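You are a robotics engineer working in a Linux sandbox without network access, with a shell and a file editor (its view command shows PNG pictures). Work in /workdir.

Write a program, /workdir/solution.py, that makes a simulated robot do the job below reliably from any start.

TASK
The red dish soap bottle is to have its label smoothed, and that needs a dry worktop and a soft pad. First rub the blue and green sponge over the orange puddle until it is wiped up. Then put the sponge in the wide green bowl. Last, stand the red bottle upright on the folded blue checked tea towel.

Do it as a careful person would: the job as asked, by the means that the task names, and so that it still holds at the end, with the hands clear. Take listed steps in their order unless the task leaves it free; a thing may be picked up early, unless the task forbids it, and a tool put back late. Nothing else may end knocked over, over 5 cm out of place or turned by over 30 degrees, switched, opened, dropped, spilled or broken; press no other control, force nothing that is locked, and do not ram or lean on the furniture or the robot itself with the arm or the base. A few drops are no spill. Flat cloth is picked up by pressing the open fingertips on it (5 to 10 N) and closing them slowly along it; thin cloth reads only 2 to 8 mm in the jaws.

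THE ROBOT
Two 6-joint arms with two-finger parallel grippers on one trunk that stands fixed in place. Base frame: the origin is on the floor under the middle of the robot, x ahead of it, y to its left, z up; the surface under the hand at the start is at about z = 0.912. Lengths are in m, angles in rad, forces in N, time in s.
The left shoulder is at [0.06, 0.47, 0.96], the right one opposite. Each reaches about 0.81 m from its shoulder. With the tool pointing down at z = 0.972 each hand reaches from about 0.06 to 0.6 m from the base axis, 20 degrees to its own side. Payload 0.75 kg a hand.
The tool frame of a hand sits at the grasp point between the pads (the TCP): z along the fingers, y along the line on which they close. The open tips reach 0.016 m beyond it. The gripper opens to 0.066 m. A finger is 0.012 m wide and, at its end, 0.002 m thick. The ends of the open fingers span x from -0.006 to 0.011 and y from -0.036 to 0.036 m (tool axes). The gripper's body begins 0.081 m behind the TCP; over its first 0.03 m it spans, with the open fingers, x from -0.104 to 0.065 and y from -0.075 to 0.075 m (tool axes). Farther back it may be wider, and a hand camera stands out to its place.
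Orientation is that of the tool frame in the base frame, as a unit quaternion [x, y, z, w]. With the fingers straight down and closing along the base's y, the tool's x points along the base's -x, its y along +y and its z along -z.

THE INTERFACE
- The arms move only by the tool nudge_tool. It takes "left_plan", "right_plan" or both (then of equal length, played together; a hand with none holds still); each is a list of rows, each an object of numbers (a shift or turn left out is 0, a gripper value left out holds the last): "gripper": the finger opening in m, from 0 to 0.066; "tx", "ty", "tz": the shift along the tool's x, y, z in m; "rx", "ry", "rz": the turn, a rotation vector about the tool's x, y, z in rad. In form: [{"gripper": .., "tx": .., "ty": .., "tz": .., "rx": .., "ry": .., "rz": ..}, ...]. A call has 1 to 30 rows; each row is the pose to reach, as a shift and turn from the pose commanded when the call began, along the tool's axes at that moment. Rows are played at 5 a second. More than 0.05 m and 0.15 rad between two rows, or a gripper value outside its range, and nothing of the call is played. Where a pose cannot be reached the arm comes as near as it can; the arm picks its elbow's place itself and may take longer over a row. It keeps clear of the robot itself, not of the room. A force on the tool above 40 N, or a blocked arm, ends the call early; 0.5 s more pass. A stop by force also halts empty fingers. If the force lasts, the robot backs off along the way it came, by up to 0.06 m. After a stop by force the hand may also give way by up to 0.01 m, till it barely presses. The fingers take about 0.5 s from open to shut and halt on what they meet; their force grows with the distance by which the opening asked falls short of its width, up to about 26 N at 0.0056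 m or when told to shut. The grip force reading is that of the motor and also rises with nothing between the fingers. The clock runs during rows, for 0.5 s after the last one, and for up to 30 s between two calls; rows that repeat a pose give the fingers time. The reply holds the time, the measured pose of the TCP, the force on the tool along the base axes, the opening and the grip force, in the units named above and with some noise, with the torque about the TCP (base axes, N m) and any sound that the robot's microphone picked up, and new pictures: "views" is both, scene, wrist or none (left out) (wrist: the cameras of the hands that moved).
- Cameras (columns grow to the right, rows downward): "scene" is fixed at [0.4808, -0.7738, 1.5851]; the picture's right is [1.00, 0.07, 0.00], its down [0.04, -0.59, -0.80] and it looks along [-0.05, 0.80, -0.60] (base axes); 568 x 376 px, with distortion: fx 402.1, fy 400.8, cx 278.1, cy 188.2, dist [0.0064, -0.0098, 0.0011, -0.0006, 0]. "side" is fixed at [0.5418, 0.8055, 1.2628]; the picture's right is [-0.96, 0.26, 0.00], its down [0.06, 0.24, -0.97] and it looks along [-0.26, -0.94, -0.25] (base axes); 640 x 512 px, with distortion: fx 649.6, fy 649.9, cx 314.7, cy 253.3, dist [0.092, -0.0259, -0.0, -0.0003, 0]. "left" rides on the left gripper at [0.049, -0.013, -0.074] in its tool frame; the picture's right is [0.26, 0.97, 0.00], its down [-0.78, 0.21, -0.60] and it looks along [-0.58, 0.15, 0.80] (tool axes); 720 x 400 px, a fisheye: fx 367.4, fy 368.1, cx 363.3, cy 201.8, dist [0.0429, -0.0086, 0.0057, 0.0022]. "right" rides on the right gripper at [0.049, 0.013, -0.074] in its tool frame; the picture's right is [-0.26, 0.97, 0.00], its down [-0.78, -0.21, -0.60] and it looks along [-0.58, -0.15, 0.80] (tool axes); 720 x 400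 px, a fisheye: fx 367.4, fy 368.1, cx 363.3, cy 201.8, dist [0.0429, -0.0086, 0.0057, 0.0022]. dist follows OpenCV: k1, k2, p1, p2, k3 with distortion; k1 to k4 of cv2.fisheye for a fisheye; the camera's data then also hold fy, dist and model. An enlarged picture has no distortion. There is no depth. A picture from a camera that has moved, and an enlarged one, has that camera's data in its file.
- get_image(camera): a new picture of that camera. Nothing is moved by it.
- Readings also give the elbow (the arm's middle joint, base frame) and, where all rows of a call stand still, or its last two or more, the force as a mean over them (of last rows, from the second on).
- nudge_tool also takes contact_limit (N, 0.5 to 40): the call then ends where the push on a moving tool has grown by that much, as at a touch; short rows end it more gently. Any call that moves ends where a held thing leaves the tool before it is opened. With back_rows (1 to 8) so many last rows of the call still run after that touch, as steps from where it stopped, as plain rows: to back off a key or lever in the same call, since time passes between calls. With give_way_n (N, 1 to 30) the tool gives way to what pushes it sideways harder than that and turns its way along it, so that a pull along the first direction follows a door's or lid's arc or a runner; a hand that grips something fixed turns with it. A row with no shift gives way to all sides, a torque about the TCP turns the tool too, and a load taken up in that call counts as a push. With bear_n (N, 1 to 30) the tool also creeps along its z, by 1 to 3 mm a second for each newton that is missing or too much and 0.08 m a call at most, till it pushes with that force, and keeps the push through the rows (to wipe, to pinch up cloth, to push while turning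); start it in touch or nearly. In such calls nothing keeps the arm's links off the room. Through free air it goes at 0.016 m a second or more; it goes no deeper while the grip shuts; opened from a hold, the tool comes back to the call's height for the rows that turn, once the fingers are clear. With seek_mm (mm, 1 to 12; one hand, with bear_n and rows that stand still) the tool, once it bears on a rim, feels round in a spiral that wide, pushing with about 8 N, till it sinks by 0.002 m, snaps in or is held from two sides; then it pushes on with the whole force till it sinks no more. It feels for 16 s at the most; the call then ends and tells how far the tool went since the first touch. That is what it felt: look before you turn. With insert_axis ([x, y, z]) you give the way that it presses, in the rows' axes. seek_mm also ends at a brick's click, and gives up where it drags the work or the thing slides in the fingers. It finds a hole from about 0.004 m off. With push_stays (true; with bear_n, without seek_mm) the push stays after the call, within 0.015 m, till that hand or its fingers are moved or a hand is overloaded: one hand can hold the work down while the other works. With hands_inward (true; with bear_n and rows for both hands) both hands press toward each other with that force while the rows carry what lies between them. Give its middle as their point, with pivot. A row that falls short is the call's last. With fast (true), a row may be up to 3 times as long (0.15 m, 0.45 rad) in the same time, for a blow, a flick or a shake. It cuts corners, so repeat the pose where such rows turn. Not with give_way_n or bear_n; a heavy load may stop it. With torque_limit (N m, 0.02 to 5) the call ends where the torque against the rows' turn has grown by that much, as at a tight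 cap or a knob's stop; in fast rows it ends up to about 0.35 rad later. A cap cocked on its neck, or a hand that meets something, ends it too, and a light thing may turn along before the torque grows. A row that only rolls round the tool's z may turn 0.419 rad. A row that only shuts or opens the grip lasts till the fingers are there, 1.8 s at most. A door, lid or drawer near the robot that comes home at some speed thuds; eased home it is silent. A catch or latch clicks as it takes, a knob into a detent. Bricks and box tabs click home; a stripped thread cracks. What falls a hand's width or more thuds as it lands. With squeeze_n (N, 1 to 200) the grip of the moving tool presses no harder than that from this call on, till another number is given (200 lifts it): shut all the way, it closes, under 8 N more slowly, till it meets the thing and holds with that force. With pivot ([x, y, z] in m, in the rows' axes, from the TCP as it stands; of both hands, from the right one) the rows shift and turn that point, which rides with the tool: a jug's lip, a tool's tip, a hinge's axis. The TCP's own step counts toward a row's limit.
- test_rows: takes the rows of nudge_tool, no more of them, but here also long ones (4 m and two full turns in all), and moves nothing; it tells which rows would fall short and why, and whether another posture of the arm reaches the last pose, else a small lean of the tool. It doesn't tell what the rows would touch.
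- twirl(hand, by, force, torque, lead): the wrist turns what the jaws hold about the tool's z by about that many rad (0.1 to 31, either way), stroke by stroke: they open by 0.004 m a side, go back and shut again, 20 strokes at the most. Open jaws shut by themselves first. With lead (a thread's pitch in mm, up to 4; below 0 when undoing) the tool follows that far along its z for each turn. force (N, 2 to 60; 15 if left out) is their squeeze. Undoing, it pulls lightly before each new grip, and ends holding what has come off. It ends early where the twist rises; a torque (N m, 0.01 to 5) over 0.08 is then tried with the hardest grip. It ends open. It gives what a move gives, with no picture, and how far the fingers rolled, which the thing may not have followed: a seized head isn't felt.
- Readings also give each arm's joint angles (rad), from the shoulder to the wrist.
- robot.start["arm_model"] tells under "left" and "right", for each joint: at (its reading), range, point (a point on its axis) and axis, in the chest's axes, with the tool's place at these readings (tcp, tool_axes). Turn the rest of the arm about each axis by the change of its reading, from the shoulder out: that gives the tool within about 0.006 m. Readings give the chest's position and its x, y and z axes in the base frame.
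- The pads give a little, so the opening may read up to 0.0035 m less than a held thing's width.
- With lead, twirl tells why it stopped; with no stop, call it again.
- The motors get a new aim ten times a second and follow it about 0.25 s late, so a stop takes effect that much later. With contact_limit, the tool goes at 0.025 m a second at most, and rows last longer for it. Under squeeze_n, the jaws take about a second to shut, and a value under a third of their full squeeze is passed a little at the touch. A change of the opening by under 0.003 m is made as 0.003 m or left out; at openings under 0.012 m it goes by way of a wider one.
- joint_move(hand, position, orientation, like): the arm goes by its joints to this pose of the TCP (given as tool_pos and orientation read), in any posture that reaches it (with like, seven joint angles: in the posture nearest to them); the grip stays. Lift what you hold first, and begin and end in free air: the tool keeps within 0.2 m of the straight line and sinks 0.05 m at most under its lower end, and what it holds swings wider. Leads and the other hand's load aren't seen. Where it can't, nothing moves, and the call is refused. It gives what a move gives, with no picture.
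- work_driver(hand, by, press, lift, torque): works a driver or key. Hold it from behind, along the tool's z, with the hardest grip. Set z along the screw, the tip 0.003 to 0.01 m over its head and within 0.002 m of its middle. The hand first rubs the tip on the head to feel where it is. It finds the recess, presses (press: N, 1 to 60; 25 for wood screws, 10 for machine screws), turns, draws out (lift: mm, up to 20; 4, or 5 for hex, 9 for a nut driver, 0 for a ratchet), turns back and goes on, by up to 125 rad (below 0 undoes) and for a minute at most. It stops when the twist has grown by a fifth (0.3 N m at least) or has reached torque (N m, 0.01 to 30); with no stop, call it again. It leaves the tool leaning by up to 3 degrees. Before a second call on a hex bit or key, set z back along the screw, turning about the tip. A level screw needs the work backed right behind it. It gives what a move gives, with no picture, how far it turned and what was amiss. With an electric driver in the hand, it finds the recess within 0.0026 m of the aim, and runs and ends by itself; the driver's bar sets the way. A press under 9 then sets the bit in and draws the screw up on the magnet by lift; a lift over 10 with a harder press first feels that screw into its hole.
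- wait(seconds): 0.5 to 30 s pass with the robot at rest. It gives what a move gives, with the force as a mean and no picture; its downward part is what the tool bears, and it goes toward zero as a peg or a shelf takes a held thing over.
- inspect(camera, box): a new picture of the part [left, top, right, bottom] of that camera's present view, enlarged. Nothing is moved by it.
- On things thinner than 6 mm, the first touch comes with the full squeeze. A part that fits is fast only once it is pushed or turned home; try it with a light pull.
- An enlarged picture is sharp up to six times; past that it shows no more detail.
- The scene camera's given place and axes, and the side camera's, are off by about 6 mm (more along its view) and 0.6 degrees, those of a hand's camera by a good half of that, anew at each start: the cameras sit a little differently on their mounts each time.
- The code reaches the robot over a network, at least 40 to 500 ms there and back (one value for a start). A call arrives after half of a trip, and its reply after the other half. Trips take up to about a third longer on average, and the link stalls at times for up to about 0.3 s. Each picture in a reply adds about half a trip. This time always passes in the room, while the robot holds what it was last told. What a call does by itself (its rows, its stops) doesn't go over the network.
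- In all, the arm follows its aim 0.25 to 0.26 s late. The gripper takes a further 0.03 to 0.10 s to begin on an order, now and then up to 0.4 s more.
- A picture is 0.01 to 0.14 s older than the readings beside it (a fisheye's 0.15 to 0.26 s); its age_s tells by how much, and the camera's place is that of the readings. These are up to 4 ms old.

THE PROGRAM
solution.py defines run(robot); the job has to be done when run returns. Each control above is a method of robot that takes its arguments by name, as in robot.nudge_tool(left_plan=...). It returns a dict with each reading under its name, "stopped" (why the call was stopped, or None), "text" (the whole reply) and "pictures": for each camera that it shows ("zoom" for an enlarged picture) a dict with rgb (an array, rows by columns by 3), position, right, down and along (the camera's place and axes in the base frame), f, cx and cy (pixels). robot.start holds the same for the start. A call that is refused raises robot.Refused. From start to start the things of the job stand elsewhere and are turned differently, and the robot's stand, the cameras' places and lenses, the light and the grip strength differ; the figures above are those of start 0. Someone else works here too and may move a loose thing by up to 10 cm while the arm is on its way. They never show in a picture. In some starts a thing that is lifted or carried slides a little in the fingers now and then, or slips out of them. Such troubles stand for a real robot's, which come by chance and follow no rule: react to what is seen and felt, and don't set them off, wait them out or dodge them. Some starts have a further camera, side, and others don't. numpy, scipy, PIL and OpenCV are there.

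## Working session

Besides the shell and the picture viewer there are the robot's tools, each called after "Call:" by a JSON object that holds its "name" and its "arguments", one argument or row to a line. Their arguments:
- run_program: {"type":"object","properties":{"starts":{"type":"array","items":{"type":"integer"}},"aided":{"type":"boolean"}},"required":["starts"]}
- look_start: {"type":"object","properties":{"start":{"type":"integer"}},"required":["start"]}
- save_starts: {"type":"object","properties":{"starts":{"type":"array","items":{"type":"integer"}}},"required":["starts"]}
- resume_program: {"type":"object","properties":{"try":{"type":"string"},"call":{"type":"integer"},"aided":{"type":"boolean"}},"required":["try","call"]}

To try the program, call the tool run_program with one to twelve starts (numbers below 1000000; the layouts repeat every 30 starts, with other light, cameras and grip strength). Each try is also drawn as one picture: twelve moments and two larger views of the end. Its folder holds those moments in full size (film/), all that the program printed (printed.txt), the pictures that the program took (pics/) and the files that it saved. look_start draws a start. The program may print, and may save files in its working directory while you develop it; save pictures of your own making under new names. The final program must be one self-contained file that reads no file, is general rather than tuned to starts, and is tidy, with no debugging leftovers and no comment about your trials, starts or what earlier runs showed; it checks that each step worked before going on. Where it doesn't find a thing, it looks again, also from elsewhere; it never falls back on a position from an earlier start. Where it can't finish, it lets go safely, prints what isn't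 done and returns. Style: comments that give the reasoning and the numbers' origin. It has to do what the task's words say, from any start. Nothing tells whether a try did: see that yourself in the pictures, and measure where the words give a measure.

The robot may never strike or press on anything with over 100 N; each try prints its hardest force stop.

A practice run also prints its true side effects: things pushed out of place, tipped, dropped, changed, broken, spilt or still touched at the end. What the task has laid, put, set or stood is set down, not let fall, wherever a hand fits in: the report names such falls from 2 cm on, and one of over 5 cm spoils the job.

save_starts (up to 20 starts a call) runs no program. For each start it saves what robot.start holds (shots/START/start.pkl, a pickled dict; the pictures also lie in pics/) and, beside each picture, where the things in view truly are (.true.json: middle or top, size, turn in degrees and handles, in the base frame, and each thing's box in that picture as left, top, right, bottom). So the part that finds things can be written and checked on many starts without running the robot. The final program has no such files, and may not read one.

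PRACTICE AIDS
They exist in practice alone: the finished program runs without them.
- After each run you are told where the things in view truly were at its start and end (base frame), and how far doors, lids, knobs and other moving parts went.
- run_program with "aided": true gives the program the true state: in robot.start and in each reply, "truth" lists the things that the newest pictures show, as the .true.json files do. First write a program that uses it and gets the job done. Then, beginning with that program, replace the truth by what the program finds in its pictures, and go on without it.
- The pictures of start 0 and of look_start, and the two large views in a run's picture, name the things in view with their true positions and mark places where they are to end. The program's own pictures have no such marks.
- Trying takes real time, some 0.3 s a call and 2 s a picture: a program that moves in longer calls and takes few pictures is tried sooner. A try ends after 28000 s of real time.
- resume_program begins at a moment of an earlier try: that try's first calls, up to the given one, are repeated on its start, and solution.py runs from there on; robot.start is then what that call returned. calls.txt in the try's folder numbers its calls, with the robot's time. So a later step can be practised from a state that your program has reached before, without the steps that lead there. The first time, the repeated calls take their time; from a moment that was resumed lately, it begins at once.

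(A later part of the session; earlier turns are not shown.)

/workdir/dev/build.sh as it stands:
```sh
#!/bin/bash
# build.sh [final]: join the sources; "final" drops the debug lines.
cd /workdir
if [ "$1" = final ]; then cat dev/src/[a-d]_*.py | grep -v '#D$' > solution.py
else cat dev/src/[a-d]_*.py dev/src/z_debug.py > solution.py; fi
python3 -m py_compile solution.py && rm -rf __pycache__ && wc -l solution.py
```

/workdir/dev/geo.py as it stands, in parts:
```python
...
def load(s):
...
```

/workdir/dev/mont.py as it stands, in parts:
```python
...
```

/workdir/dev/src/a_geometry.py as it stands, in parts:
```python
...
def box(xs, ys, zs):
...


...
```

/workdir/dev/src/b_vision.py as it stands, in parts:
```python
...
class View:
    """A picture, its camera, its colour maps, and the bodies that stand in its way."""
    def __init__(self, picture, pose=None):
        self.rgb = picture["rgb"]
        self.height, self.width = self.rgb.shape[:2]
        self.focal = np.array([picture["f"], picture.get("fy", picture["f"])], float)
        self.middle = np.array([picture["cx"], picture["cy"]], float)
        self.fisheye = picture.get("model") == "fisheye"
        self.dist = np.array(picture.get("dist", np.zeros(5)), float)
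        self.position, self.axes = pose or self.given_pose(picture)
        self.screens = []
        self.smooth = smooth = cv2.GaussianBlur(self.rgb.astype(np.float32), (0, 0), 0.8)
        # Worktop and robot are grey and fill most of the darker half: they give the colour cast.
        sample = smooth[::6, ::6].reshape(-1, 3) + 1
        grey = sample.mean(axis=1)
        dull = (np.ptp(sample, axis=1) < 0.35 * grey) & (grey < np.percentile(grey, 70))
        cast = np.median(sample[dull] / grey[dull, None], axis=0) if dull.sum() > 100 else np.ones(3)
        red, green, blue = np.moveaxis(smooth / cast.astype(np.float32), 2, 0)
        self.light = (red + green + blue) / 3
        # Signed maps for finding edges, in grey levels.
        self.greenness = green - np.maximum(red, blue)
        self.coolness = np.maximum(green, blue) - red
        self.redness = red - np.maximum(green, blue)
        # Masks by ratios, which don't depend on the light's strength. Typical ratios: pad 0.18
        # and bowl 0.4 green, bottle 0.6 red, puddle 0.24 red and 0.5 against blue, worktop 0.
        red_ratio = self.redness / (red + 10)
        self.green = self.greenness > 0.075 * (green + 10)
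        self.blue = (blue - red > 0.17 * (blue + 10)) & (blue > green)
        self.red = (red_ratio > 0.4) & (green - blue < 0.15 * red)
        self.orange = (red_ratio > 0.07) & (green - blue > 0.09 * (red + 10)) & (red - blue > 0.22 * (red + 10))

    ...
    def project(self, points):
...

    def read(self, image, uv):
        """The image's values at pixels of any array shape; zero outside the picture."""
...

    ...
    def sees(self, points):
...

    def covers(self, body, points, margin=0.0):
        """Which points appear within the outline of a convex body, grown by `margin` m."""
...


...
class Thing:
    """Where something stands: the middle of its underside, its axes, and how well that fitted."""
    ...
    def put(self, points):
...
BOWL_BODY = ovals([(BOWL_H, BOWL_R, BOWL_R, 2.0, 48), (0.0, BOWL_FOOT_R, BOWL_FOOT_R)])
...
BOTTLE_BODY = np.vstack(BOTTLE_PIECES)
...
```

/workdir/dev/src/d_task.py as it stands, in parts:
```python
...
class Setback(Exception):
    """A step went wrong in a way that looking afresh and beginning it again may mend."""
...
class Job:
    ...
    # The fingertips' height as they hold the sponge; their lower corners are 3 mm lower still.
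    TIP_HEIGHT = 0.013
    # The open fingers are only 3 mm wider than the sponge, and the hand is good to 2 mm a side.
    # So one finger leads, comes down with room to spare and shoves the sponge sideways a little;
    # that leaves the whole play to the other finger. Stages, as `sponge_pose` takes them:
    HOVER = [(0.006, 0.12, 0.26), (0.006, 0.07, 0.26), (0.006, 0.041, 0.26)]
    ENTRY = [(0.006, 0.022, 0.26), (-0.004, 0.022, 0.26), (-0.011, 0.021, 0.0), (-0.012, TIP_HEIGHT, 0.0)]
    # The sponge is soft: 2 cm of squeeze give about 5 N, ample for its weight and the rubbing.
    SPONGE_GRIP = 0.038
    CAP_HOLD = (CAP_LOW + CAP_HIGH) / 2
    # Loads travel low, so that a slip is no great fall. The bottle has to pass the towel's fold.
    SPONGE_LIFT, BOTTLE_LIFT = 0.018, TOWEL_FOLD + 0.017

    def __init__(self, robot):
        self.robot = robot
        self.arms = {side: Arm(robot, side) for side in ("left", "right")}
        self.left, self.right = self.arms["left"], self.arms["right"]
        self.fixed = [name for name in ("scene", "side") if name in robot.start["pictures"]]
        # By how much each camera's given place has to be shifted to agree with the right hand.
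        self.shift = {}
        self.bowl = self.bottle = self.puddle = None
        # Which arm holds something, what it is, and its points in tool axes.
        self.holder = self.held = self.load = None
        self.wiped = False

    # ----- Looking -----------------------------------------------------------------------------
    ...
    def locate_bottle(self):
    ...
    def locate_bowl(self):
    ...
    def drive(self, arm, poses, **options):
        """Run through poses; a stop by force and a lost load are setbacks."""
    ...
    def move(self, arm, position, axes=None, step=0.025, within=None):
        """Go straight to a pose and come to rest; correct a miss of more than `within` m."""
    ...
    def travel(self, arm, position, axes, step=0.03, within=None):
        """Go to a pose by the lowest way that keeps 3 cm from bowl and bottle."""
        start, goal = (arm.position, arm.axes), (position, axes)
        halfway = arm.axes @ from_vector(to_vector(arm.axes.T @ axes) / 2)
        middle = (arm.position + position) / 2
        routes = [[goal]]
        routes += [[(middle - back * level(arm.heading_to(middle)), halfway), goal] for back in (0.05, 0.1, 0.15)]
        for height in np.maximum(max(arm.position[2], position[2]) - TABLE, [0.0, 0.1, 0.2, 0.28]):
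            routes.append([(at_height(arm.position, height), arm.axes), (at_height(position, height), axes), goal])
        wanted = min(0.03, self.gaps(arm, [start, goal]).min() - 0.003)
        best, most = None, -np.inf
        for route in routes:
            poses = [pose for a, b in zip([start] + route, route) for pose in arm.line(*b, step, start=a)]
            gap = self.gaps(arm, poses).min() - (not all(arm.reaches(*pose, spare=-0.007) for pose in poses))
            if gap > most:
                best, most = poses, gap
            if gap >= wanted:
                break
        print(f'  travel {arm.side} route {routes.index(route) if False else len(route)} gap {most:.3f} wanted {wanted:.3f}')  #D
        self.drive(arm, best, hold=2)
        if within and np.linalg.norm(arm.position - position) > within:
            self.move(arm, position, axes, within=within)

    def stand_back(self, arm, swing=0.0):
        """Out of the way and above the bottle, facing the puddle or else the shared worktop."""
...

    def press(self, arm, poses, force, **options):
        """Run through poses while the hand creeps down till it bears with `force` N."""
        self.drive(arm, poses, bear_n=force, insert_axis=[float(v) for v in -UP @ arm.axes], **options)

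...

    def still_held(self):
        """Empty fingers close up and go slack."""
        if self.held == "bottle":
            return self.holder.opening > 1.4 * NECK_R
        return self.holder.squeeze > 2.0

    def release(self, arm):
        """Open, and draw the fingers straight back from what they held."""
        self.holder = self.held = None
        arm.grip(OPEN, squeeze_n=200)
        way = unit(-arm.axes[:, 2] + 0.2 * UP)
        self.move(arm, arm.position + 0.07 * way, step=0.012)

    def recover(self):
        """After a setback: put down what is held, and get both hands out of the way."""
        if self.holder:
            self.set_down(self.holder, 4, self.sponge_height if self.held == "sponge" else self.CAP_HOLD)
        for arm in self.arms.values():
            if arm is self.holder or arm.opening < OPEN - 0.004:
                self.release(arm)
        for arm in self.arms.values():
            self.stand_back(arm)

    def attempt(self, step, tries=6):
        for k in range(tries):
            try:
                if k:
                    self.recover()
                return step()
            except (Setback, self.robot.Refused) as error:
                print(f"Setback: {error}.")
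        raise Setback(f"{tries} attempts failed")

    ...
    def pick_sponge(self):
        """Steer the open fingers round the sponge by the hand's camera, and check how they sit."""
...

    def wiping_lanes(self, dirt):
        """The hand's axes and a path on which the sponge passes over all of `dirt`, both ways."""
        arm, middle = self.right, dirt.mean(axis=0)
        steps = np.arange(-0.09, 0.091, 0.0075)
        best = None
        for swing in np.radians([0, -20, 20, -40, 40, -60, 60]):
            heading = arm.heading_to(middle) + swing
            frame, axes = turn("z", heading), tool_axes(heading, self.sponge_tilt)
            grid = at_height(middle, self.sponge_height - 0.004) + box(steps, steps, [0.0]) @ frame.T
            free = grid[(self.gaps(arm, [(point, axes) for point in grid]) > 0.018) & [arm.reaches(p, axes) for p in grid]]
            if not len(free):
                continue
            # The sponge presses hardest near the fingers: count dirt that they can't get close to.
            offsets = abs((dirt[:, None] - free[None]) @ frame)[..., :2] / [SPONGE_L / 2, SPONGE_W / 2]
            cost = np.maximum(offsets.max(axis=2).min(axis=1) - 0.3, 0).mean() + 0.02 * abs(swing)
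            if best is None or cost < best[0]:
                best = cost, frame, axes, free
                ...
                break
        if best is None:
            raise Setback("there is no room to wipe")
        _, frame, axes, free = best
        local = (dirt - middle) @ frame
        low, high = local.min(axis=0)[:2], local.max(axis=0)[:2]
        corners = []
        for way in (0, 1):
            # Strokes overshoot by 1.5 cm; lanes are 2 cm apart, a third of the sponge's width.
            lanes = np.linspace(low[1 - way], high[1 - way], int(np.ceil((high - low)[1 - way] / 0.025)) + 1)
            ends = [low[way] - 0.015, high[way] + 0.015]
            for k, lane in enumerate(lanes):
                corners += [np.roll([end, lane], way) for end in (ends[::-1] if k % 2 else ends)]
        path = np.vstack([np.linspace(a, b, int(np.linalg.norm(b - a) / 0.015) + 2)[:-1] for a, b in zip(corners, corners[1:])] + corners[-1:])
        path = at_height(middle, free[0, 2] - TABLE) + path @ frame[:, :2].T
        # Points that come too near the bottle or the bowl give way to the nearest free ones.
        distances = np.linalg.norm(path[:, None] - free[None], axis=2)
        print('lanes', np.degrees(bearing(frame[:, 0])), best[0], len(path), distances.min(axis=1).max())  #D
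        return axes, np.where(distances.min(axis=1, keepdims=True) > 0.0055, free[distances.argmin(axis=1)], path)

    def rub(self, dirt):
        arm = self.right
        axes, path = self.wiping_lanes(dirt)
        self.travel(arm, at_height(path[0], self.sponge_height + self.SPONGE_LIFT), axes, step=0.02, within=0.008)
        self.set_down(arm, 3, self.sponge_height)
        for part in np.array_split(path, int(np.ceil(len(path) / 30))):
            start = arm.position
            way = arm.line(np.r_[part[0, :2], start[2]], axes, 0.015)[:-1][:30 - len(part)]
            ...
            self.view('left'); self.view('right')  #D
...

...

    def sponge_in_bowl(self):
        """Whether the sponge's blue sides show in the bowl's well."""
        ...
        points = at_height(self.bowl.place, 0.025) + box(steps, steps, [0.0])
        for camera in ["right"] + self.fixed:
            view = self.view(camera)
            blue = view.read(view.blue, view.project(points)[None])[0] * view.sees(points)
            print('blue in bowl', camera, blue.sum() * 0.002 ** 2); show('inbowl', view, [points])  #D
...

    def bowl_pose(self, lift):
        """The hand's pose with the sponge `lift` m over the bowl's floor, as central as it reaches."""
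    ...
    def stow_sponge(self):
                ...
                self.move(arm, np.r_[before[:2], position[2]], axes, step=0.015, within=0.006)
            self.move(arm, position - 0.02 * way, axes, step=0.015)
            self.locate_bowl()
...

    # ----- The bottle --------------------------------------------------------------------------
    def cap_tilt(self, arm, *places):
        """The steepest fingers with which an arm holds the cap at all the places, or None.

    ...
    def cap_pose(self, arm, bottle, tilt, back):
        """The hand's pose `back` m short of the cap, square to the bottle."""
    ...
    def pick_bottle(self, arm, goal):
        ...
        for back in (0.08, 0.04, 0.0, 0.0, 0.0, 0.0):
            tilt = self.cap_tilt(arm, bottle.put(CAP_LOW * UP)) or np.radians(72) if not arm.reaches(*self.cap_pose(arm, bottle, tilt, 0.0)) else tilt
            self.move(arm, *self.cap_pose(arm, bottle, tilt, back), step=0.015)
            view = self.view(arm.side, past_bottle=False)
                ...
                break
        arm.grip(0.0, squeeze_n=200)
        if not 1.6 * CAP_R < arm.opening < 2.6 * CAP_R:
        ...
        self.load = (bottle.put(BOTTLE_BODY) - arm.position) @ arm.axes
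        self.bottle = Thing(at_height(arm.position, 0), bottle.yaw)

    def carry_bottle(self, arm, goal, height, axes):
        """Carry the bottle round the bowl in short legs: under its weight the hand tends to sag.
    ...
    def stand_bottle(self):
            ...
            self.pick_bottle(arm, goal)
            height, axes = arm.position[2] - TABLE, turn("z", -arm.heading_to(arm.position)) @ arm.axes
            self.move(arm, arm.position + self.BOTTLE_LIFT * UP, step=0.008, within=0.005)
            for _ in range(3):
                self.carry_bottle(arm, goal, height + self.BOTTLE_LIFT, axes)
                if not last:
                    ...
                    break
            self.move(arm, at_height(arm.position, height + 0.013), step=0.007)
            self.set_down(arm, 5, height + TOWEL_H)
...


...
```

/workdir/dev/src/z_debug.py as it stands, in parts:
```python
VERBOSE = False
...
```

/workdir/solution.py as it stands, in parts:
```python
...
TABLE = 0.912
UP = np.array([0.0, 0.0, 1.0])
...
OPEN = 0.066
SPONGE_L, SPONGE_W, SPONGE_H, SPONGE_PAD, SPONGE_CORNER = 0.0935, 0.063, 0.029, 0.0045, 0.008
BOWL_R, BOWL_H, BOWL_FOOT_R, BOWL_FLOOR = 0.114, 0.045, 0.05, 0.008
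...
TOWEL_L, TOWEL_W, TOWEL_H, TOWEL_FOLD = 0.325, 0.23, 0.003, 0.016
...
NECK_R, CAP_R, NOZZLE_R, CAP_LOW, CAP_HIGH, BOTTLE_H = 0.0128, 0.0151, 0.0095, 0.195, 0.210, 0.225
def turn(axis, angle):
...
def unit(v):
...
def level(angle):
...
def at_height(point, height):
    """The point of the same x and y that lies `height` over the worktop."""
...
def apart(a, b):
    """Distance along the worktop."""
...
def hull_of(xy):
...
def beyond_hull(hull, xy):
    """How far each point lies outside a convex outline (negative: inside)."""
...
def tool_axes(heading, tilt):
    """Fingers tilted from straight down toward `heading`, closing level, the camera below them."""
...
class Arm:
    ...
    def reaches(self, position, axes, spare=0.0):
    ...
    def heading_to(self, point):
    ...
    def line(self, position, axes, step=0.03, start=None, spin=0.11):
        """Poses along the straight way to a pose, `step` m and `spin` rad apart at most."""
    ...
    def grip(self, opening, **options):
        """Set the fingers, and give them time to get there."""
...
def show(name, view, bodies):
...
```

```bash
cd /workdir && cat dev/geo.py | head -40; cat runs/008_start0/pics/039_left.json | head -50; grep -n "puddle" runs/008_start0/printed.txt; python3 dev/mont.py 2 800 runs/008_start0/pics/039_left.png runs/008_start0/pics/051_left.png runs/008_start0/pics/038_scene.png runs/008_start0/pics/050_scene.png
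```

```text
import pickle,json,glob,numpy as np,cv2
from scipy.spatial.transform import Rotation as Rot
def load(s):
    d=pickle.load(open(f'/workdir/shots/{s}/start.pkl','rb'))
    T={}
    for f in glob.glob(f'/workdir/shots/{s}/pics/*.true.json'):
        for t in json.load(open(f))['things']: T[t['name']]=t
    return d,T
class Cam:
    def __init__(s,p):
        s.rgb=p.get('rgb'); s.pos=np.array(p['position'],float)
        s.R=np.array([p['right'],p['down'],p['along']],float).T
        u,_,vt=np.linalg.svd(s.R); s.R=u@vt
        s.K=np.array([[p['f'],0,p['cx']],[0,p.get('fy',p['f']),p['cy']],[0,0,1.]])
        s.dist=np.array(p.get('dist',[0]*5),float); s.fish=p.get('model')=='fisheye'
    def project(s,P):
        Q=(np.atleast_2d(P)-s.pos)@s.R
        if s.fish:
            r=np.hypot(Q[:,0],Q[:,1]); th=np.arctan2(r,Q[:,2]); k=s.dist
            d=th*(1+k[0]*th**2+k[1]*th**4+k[2]*th**6+k[3]*th**8)
            xy=Q[:,:2]*(d/np.maximum(r,1e-9))[:,None]
        else:
            x,y=Q[:,0]/Q[:,2],Q[:,1]/Q[:,2]; k1,k2,p1,p2,k3=s.dist; r2=x*x+y*y
            g=1+k1*r2+k2*r2**2+k3*r2**3
            xy=np.c_[x*g+2*p1*x*y+p2*(r2+2*x*x),y*g+p1*(r2+2*y*y)+2*p2*x*y]
        return xy*[s.K[0,0],s.K[1,1]]+s.K[:2,2]
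    def rays(s,uv):
        uv=np.atleast_2d(np.asarray(uv,float)).reshape(-1,1,2)
        xy=(cv2.fisheye.undistortPoints(uv,s.K,s.dist) if s.fish else cv2.undistortPoints(uv,s.K,s.dist)).reshape(-1,2)
        v=np.c_[xy,np.ones(len(xy))]; return (v/np.linalg.norm(v,axis=1)[:,None])@s.R.T
    def onplane(s,uv,z):
        r=s.rays(uv); return s.pos+r*((z-s.pos[2])/r[:,2])[:,None]
def ortho(c,z=0.912,x0=0.15,x1=0.95,y0=-0.7,y1=0.55,res=0.002):
    xs=np.arange(x1,x0,-res); ys=np.arange(y1,y0,-res)
    X,Y=np.meshgrid(xs,ys,indexing='ij'); P=np.c_[X.ravel(),Y.ravel(),np.full(X.size,z)]
    uv=c.project(P).astype(np.float32).reshape(X.shape+(2,))
    return cv2.remap(c.rgb,uv[...,0],uv[...,1],cv2.INTER_LINEAR)
{"position": [0.1683, 0.2526, 1.2285], "right": [0.7161, 0.6967, -0.0413], "down": [0.5119, -0.4841, 0.7097], "along": [0.4745, -0.5293, -0.7033], "f": 367.4, "cx": 363.3, "cy": 201.8, "fy": 368.1, "dist": [0.0429, -0.0086, 0.0057, 0.0022], "model": "fisheye", "age_s": 0.239}7:puddle by scene [ 0.3474 -0.0558  0.912 ] yaw 0.0 lean [0. 0.] fit 1.00
10:puddle close [ 0.3499 -0.0423  0.912 ] yaw 0.0 lean [0. 0.] fit 1.00
11:puddle offset 0.8614151477813721 [0.0039 0.0137 0.    ]
12:puddle offset 0.6715320348739624 [-0.0041  0.0257  0.    ]
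```

View /workdir/dev/b.png

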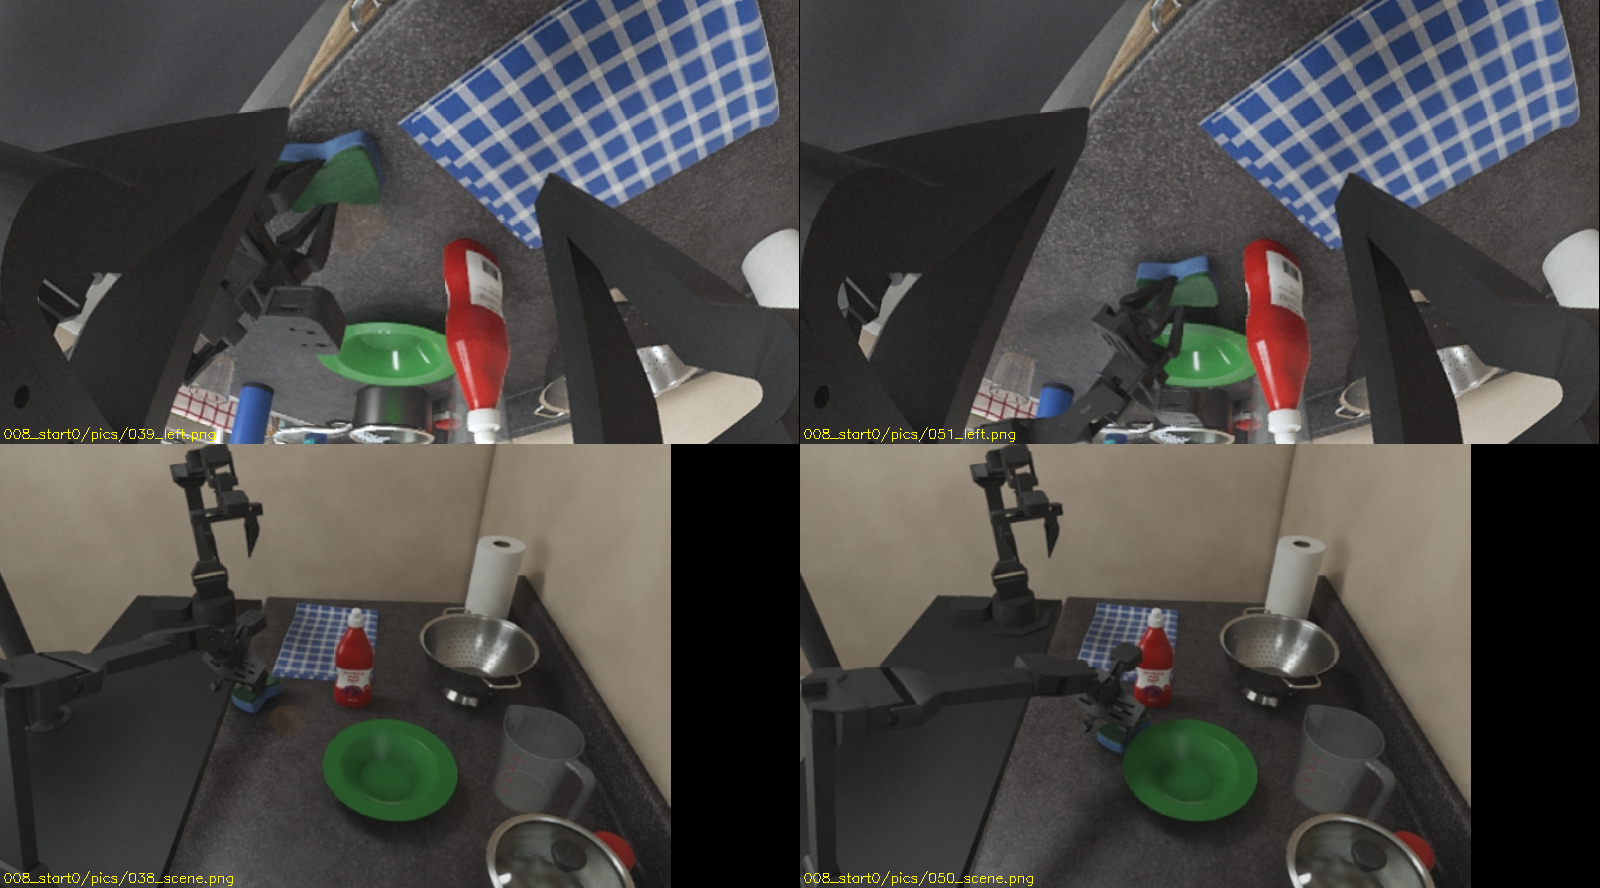

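```bash
cd /workdir && cat > dev/t20.py <<'EOF'
import json, sys, numpy as np, cv2
exec(open('dev/src/a_geometry.py').read()+open('dev/src/b_vision.py').read()); VERBOSE=False
def pic(f):
    d=json.load(open(f+'.json')); d['rgb']=cv2.imread(f+'.png')[:,:,::-1].copy(); return d
steps=np.arange(-0.1,0.101,0.002); P=np.array([0.35,-0.045,0.912]); pts=P+box(steps,steps,[0.0])
out=[]
import glob
for f in ['013_scene','038_scene','050_scene','061_scene','039_left','051_left','062_left','008_side','035_side','047_side','058_side']:
    v=View(pic('runs/008_start0/pics/'+f)); uv=v.project(pts).reshape(len(steps),-1,2)
    rgb=v.read(v.smooth,uv); warm=(rgb[...,0]-rgb[...,2])/(rgb.mean(2)+10)
    w=cv2.blur(warm,(7,7)); w-=np.median(w)
    print(f, 'max centre', w[30:70,30:70].max().round(3), 'mad', np.median(abs(w)).round(3))
    a=np.clip(rgb*2,0,255).astype(np.uint8)[:,:,::-1]; b=cv2.applyColorMap(np.clip(128+w*600,0,255).astype(np.uint8),cv2.COLORMAP_JET)
    out.append(np.vstack([a,b]))
cv2.imwrite('dev/b.png',cv2.resize(np.hstack(out),None,fx=1.6,fy=1.6))
EOF
python3 dev/t20.py
```

```text
013_scene max centre 0.687 mad 0.009
038_scene max centre 0.319 mad 0.023
050_scene max centre 0.075 mad 0.031
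061_scene max centre 0.026 mad 0.015
039_left max centre 0.158 mad 0.021
051_left max centre 0.037 mad 0.014
062_left max centre 0.066 mad 0.015
008_side max centre 0.469 mad 0.007
035_side max centre 0.47 mad 0.013
047_side max centre 0.007 mad 0.013
058_side max centre 0.003 mad 0.013
```

View /workdir/dev/b.png

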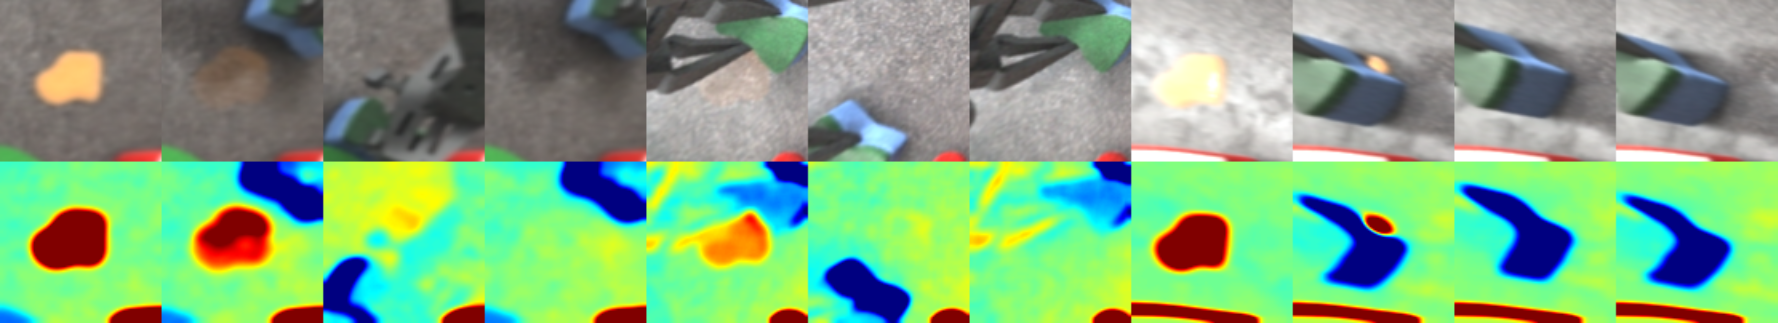

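```bash
cd /workdir && python3 - <<'EOF'
import re
p='dev/src/b_vision.py'; s=open(p).read()
s=s.replace("""        # Masks by ratios, which""","""        # Over the bare worktop's, the puddle's warmth is 0.5, that of a film left of it 0.1 to 0.3.
        self.warmth = (red - blue) / (self.light + 10)
        # Masks by ratios, which""")
open(p,'w').write(s)

p='dev/src/d_task.py'; s=open(p).read()
def rep(a,b,new):
    global s
    i=s.index(a); j=s.index(b,i); s=s[:i]+new+s[j:]

s=s.replace("""        print(f'  travel {arm.side} route {routes.index(route) if False else len(route)} gap {most:.3f} wanted {wanted:.3f}')  #D""",
"""        print(f'  travel {arm.side} route {len(route)} gap {most:.3f} wanted {wanted:.3f}') if most < 0.03 or len(route) > 1 else 0  #D""")

rep("    def press(self, arm, poses","    def still_held","")
rep("    def release(self, arm):","    def attempt(",'''    def recover(self):
        """After a setback: put down what is held, and get both hands out of the way."""
        if self.held == "sponge":
            if apart(self.right.position, self.bowl.place) < BOWL_R + SPONGE_L / 2:
                self.travel(self.right, at_height(self.puddle.place, self.sponge_height + self.SPONGE_LIFT), self.right.axes)
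            self.put_down_sponge(0.0)
        elif self.held:
            self.put_down_bottle(self.holder)
        for arm in self.arms.values():
            if arm.opening < OPEN - 0.004:
                self.release(arm)
        for arm in self.arms.values():
            self.stand_back(arm)

''')
s=s.replace('''    def recover(self):''','''    def release(self, arm):
        """Open, and draw the fingers straight back."""
        self.holder = self.held = None
        arm.grip(OPEN)
        self.move(arm, arm.position + 0.07 * unit(-arm.axes[:, 2] + 0.2 * UP), step=0.012)

    def recover(self):''')

s=s.replace('''    def wiping_lanes(self, dirt):
        """The hand's axes and a path on which the sponge passes over all of `dirt`, both ways."""''',
'''    def put_down_sponge(self, floor):
        """Lay the sponge on a floor that high over the worktop, and feel that it stays there.

        It is too soft for its touch to be felt through the joints' friction, so this goes by the
        height at which it was picked up.
        """
        arm = self.right
        self.holder = self.held = None
        place = at_height(arm.position, self.sponge_height + floor)
        for sink in (0.003, 0.006, 0.008):
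            self.move(arm, place + 0.001 * UP, step=0.008, within=0.005)
            arm.grip(OPEN)
            # A sponge that is askew wedges in the open fingers; pressed level, it comes free.
            self.move(arm, place - sink * UP, step=0.004)
            self.move(arm, place + (SPONGE_H + 0.004) * UP, step=0.008, within=0.006)
            arm.grip(self.SPONGE_GRIP)
            if arm.squeeze < self.SPONGE_FELT:
                break
        self.release(arm)

    def wiping_lanes(self, dirt, height):
        """The hand's axes and a path on which the sponge passes over all of `dirt`, both ways."""''')
s=s.replace("grid = at_height(middle, self.sponge_height - 0.004) +","grid = at_height(middle, height) +")
s=s.replace("path = at_height(middle, free[0, 2] - TABLE) +","path = at_height(middle, height) +")
s=s.replace("# Strokes overshoot by 1.5 cm; lanes are 2 cm apart, a third of the sponge's width.","# Strokes overshoot by 1.5 cm; lanes are less than half the sponge's width apart.")
s=s.replace("    SPONGE_GRIP = 0.038\n","    # Empty fingers read 1 N at most.\n    SPONGE_GRIP, SPONGE_FELT = 0.038, 2.0\n")
s=s.replace("return self.holder.squeeze > 2.0","return self.holder.squeeze > self.SPONGE_FELT")

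rep("    def rub(self, dirt):","    def sponge_in_bowl",'''    def rub(self, dirt, depth):
        """Rub with the hand `depth` m under the height at which the sponge just lies on the worktop.

        The foam is the spring: pressing by force would sink it till the fingertips scrape.
        """
        arm = self.right
        axes, path = self.wiping_lanes(dirt, self.sponge_height - depth)
        self.travel(arm, at_height(path[0], self.sponge_height + self.SPONGE_LIFT), axes, step=0.02, within=0.008)
        self.move(arm, path[0], axes, step=0.007)
        self.drive(arm, [pose for a, b in zip(path, path[1:]) for pose in arm.line(b, axes, 0.02, start=(a, axes))], hold=2)
        self.view('left'); self.view('right')  #D
        self.move(arm, at_height(arm.position, self.sponge_height + self.SPONGE_LIFT), axes, step=0.01, within=0.006)

    def dirt_left(self, warmth):
        """The worktop points at the puddle's place that are warmer in colour than the rest."""
        arm = self.right
        heading = arm.heading_to(self.puddle.place)
        aside = at_height(self.puddle.place, self.sponge_height + self.SPONGE_LIFT) - 0.13 * level(heading)
        self.travel(arm, aside, tool_axes(heading, self.sponge_tilt), step=0.02, within=0.008)
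        steps = np.arange(-0.1, 0.101, 0.002)
        points = self.puddle.place + box(steps, steps, [0.0])
        beyond = beyond_hull(hull_of(self.puddle.points[:, :2]), points[:, :2])
        seen, dirty = np.zeros(len(points), bool), np.zeros(len(points), bool)

        def blurred(values):
            """Over 14 mm, which evens out the worktop's speckle."""
            return cv2.blur(values.reshape(len(steps), -1).astype(np.float32), (7, 7)).ravel()

        for swing in (0.0, -0.3, 0.3):
            self.stand_back(self.left, swing)
            for camera in self.fixed + ["left"]:
                view = self.view(camera)
                clear = view.sees(points)
                for body in (self.bottle.put(BOTTLE_BODY), self.bowl.put(BOWL_BODY), arm.put(self.load)):
                    clear &= ~view.covers(body, points, 0.012)
                warm = view.read(view.warmth, view.project(points)[None])[0]
                if (clear & (beyond > 0.015)).sum() < 500:
                    continue
                warm = blurred((warm - np.median(warm[clear & (beyond > 0.015)])) * clear)
                # Rubbing smears the puddle by up to 2 cm.
                seen, dirty = seen | clear, dirty | (clear & (beyond < 0.02) & (warm > warmth))
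                print('dirt', camera, clear[beyond < 0].mean(), warm[beyond < 0.02].max()); show('dirt', view, [self.puddle.points])  #D
            if seen[beyond < 0].mean() > 0.97:
                break
        # What no camera could see counts as still wet.
        return points[dirty | (~seen & (beyond < -0.005))]

    def wipe(self):
        if self.held != "sponge":
            self.pick_sponge()
        dirt = self.puddle.points
        # Each round presses harder; the fingertips' corners start 10 mm up. A faint tint that
        # outlasts several rounds is no liquid but light thrown back by the bottle.
        for depth, warmth in ((0.003, 0.07), (0.005, 0.09), (0.007, 0.13), (0.008, 0.2)):
            self.locate_bottle()
            self.locate_bowl()
            self.rub(dirt, depth)
            dirt = self.dirt_left(warmth)
            if not len(dirt):
                return
        raise Setback("some of the puddle is still there")

''')

rep("        self.move(arm, position - 0.02 * way, axes, step=0.015)","    # ----- The bottle",'''        self.move(arm, position - 0.04 * way, axes, step=0.015)
            self.locate_bowl()
            if apart(aimed.place, self.bowl.place) < 0.015:
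                break
        self.move(arm, *self.bowl_pose(0.012), step=0.012, within=0.008)
        self.put_down_sponge(BOWL_FLOOR)
        self.stand_back(arm)
        self.locate_bowl()
        if not self.sponge_in_bowl():
            raise Setback("the sponge isn't in the bowl")

''')
s=s.replace('''        for camera in ["right"] + self.fixed:
            view = self.view(camera)
            blue''','''        for camera in self.fixed + list(self.arms):
            view = self.view(camera)
            blue''')
s=s.replace('''            tilt = self.cap_tilt(arm, bottle.put(CAP_LOW * UP)) or np.radians(72) if not arm.reaches(*self.cap_pose(arm, bottle, tilt, 0.0)) else tilt
''','''            if not arm.reaches(*self.cap_pose(arm, bottle, tilt, 0.0)):
                tilt = self.cap_tilt(arm, bottle.put(CAP_LOW * UP)) or tilt
''')
s=s.replace("arm.grip(0.0, squeeze_n=200)","arm.grip(0.0)")
s=s.replace('''        self.bottle = Thing(at_height(arm.position, 0), bottle.yaw)

    def carry_bottle''','''        self.cap_height = arm.position[2] - TABLE
        self.bottle = Thing(at_height(arm.position, 0), bottle.yaw)

    def put_down_bottle(self, arm):
        """Lower the bottle till the hand bears on it with 5 N, and let go."""
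        self.move(arm, at_height(arm.position, self.cap_height + 0.013), step=0.007)
        for _ in range(3):
            before = arm.position[2]
            self.drive(arm, [(arm.position, arm.axes)], hold=9, bear_n=5, insert_axis=(-UP @ arm.axes).tolist())
            if arm.position[2] < TABLE + self.cap_height + TOWEL_H + 0.005 or before - arm.position[2] < 0.003:
                break
        self.bottle = Thing(at_height(arm.position, 0))
        self.release(arm)

    def carry_bottle''')
rep("            height, axes = arm.position[2] - TABLE, turn","            self.move(arm, arm.position + self.BOTTLE_LIFT","""            axes = turn("z", -arm.heading_to(arm.position)) @ arm.axes
""")
s=s.replace("self.carry_bottle(arm, goal, height + self.BOTTLE_LIFT, axes)","self.carry_bottle(arm, goal, self.cap_height + self.BOTTLE_LIFT, axes)")
rep("            self.move(arm, at_height(arm.position, height + 0.013)","            self.stand_back(arm)\n        raise Setback(\"the bottle doesn","            self.put_down_bottle(arm)\n")
s=s.replace("        self.wiped = False\n","""        # The hand's tilt and heights at which sponge and bottle were taken off the worktop.
        self.sponge_tilt = self.sponge_height = self.cap_height = None
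""")
open(p,'w').write(s)
EOF
dev/build.sh; sed -n '/def stow_sponge/,/The bottle ---/p' solution.py
```

```text
1359 solution.py
    def stow_sponge(self):
        arm = self.right
        self.locate_bowl()
        if self.held != "sponge":
            if self.sponge_in_bowl():
                return
            self.pick_sponge()
        self.locate_bottle()
        # The sponge passes the rim with 1.5 cm to spare, and rises only just before it.
        over = BOWL_H - BOWL_FLOOR + 0.015
        for _ in range(3):
            aimed = self.bowl
            position, axes = self.bowl_pose(over)
            way = level(arm.heading_to(position))
            if apart(arm.position, aimed.place) > BOWL_R:
                before = at_height(aimed.place, self.sponge_height + self.SPONGE_LIFT) - (BOWL_R + 0.075) * way
                self.travel(arm, before, axes, step=0.02)
                self.locate_bowl()
                if apart(aimed.place, self.bowl.place) > 0.015:
                    continue
                self.move(arm, np.r_[before[:2], position[2]], axes, step=0.015, within=0.006)
            self.move(arm, position - 0.04 * way, axes, step=0.015)
            self.locate_bowl()
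            if apart(aimed.place, self.bowl.place) < 0.015:
                break
        self.move(arm, *self.bowl_pose(0.012), step=0.012, within=0.008)
        self.put_down_sponge(BOWL_FLOOR)
        self.stand_back(arm)
        self.locate_bowl()
        if not self.sponge_in_bowl():
            raise Setback("the sponge isn't in the bowl")

    # ----- The bottle --------------------------------------------------------------------------
```

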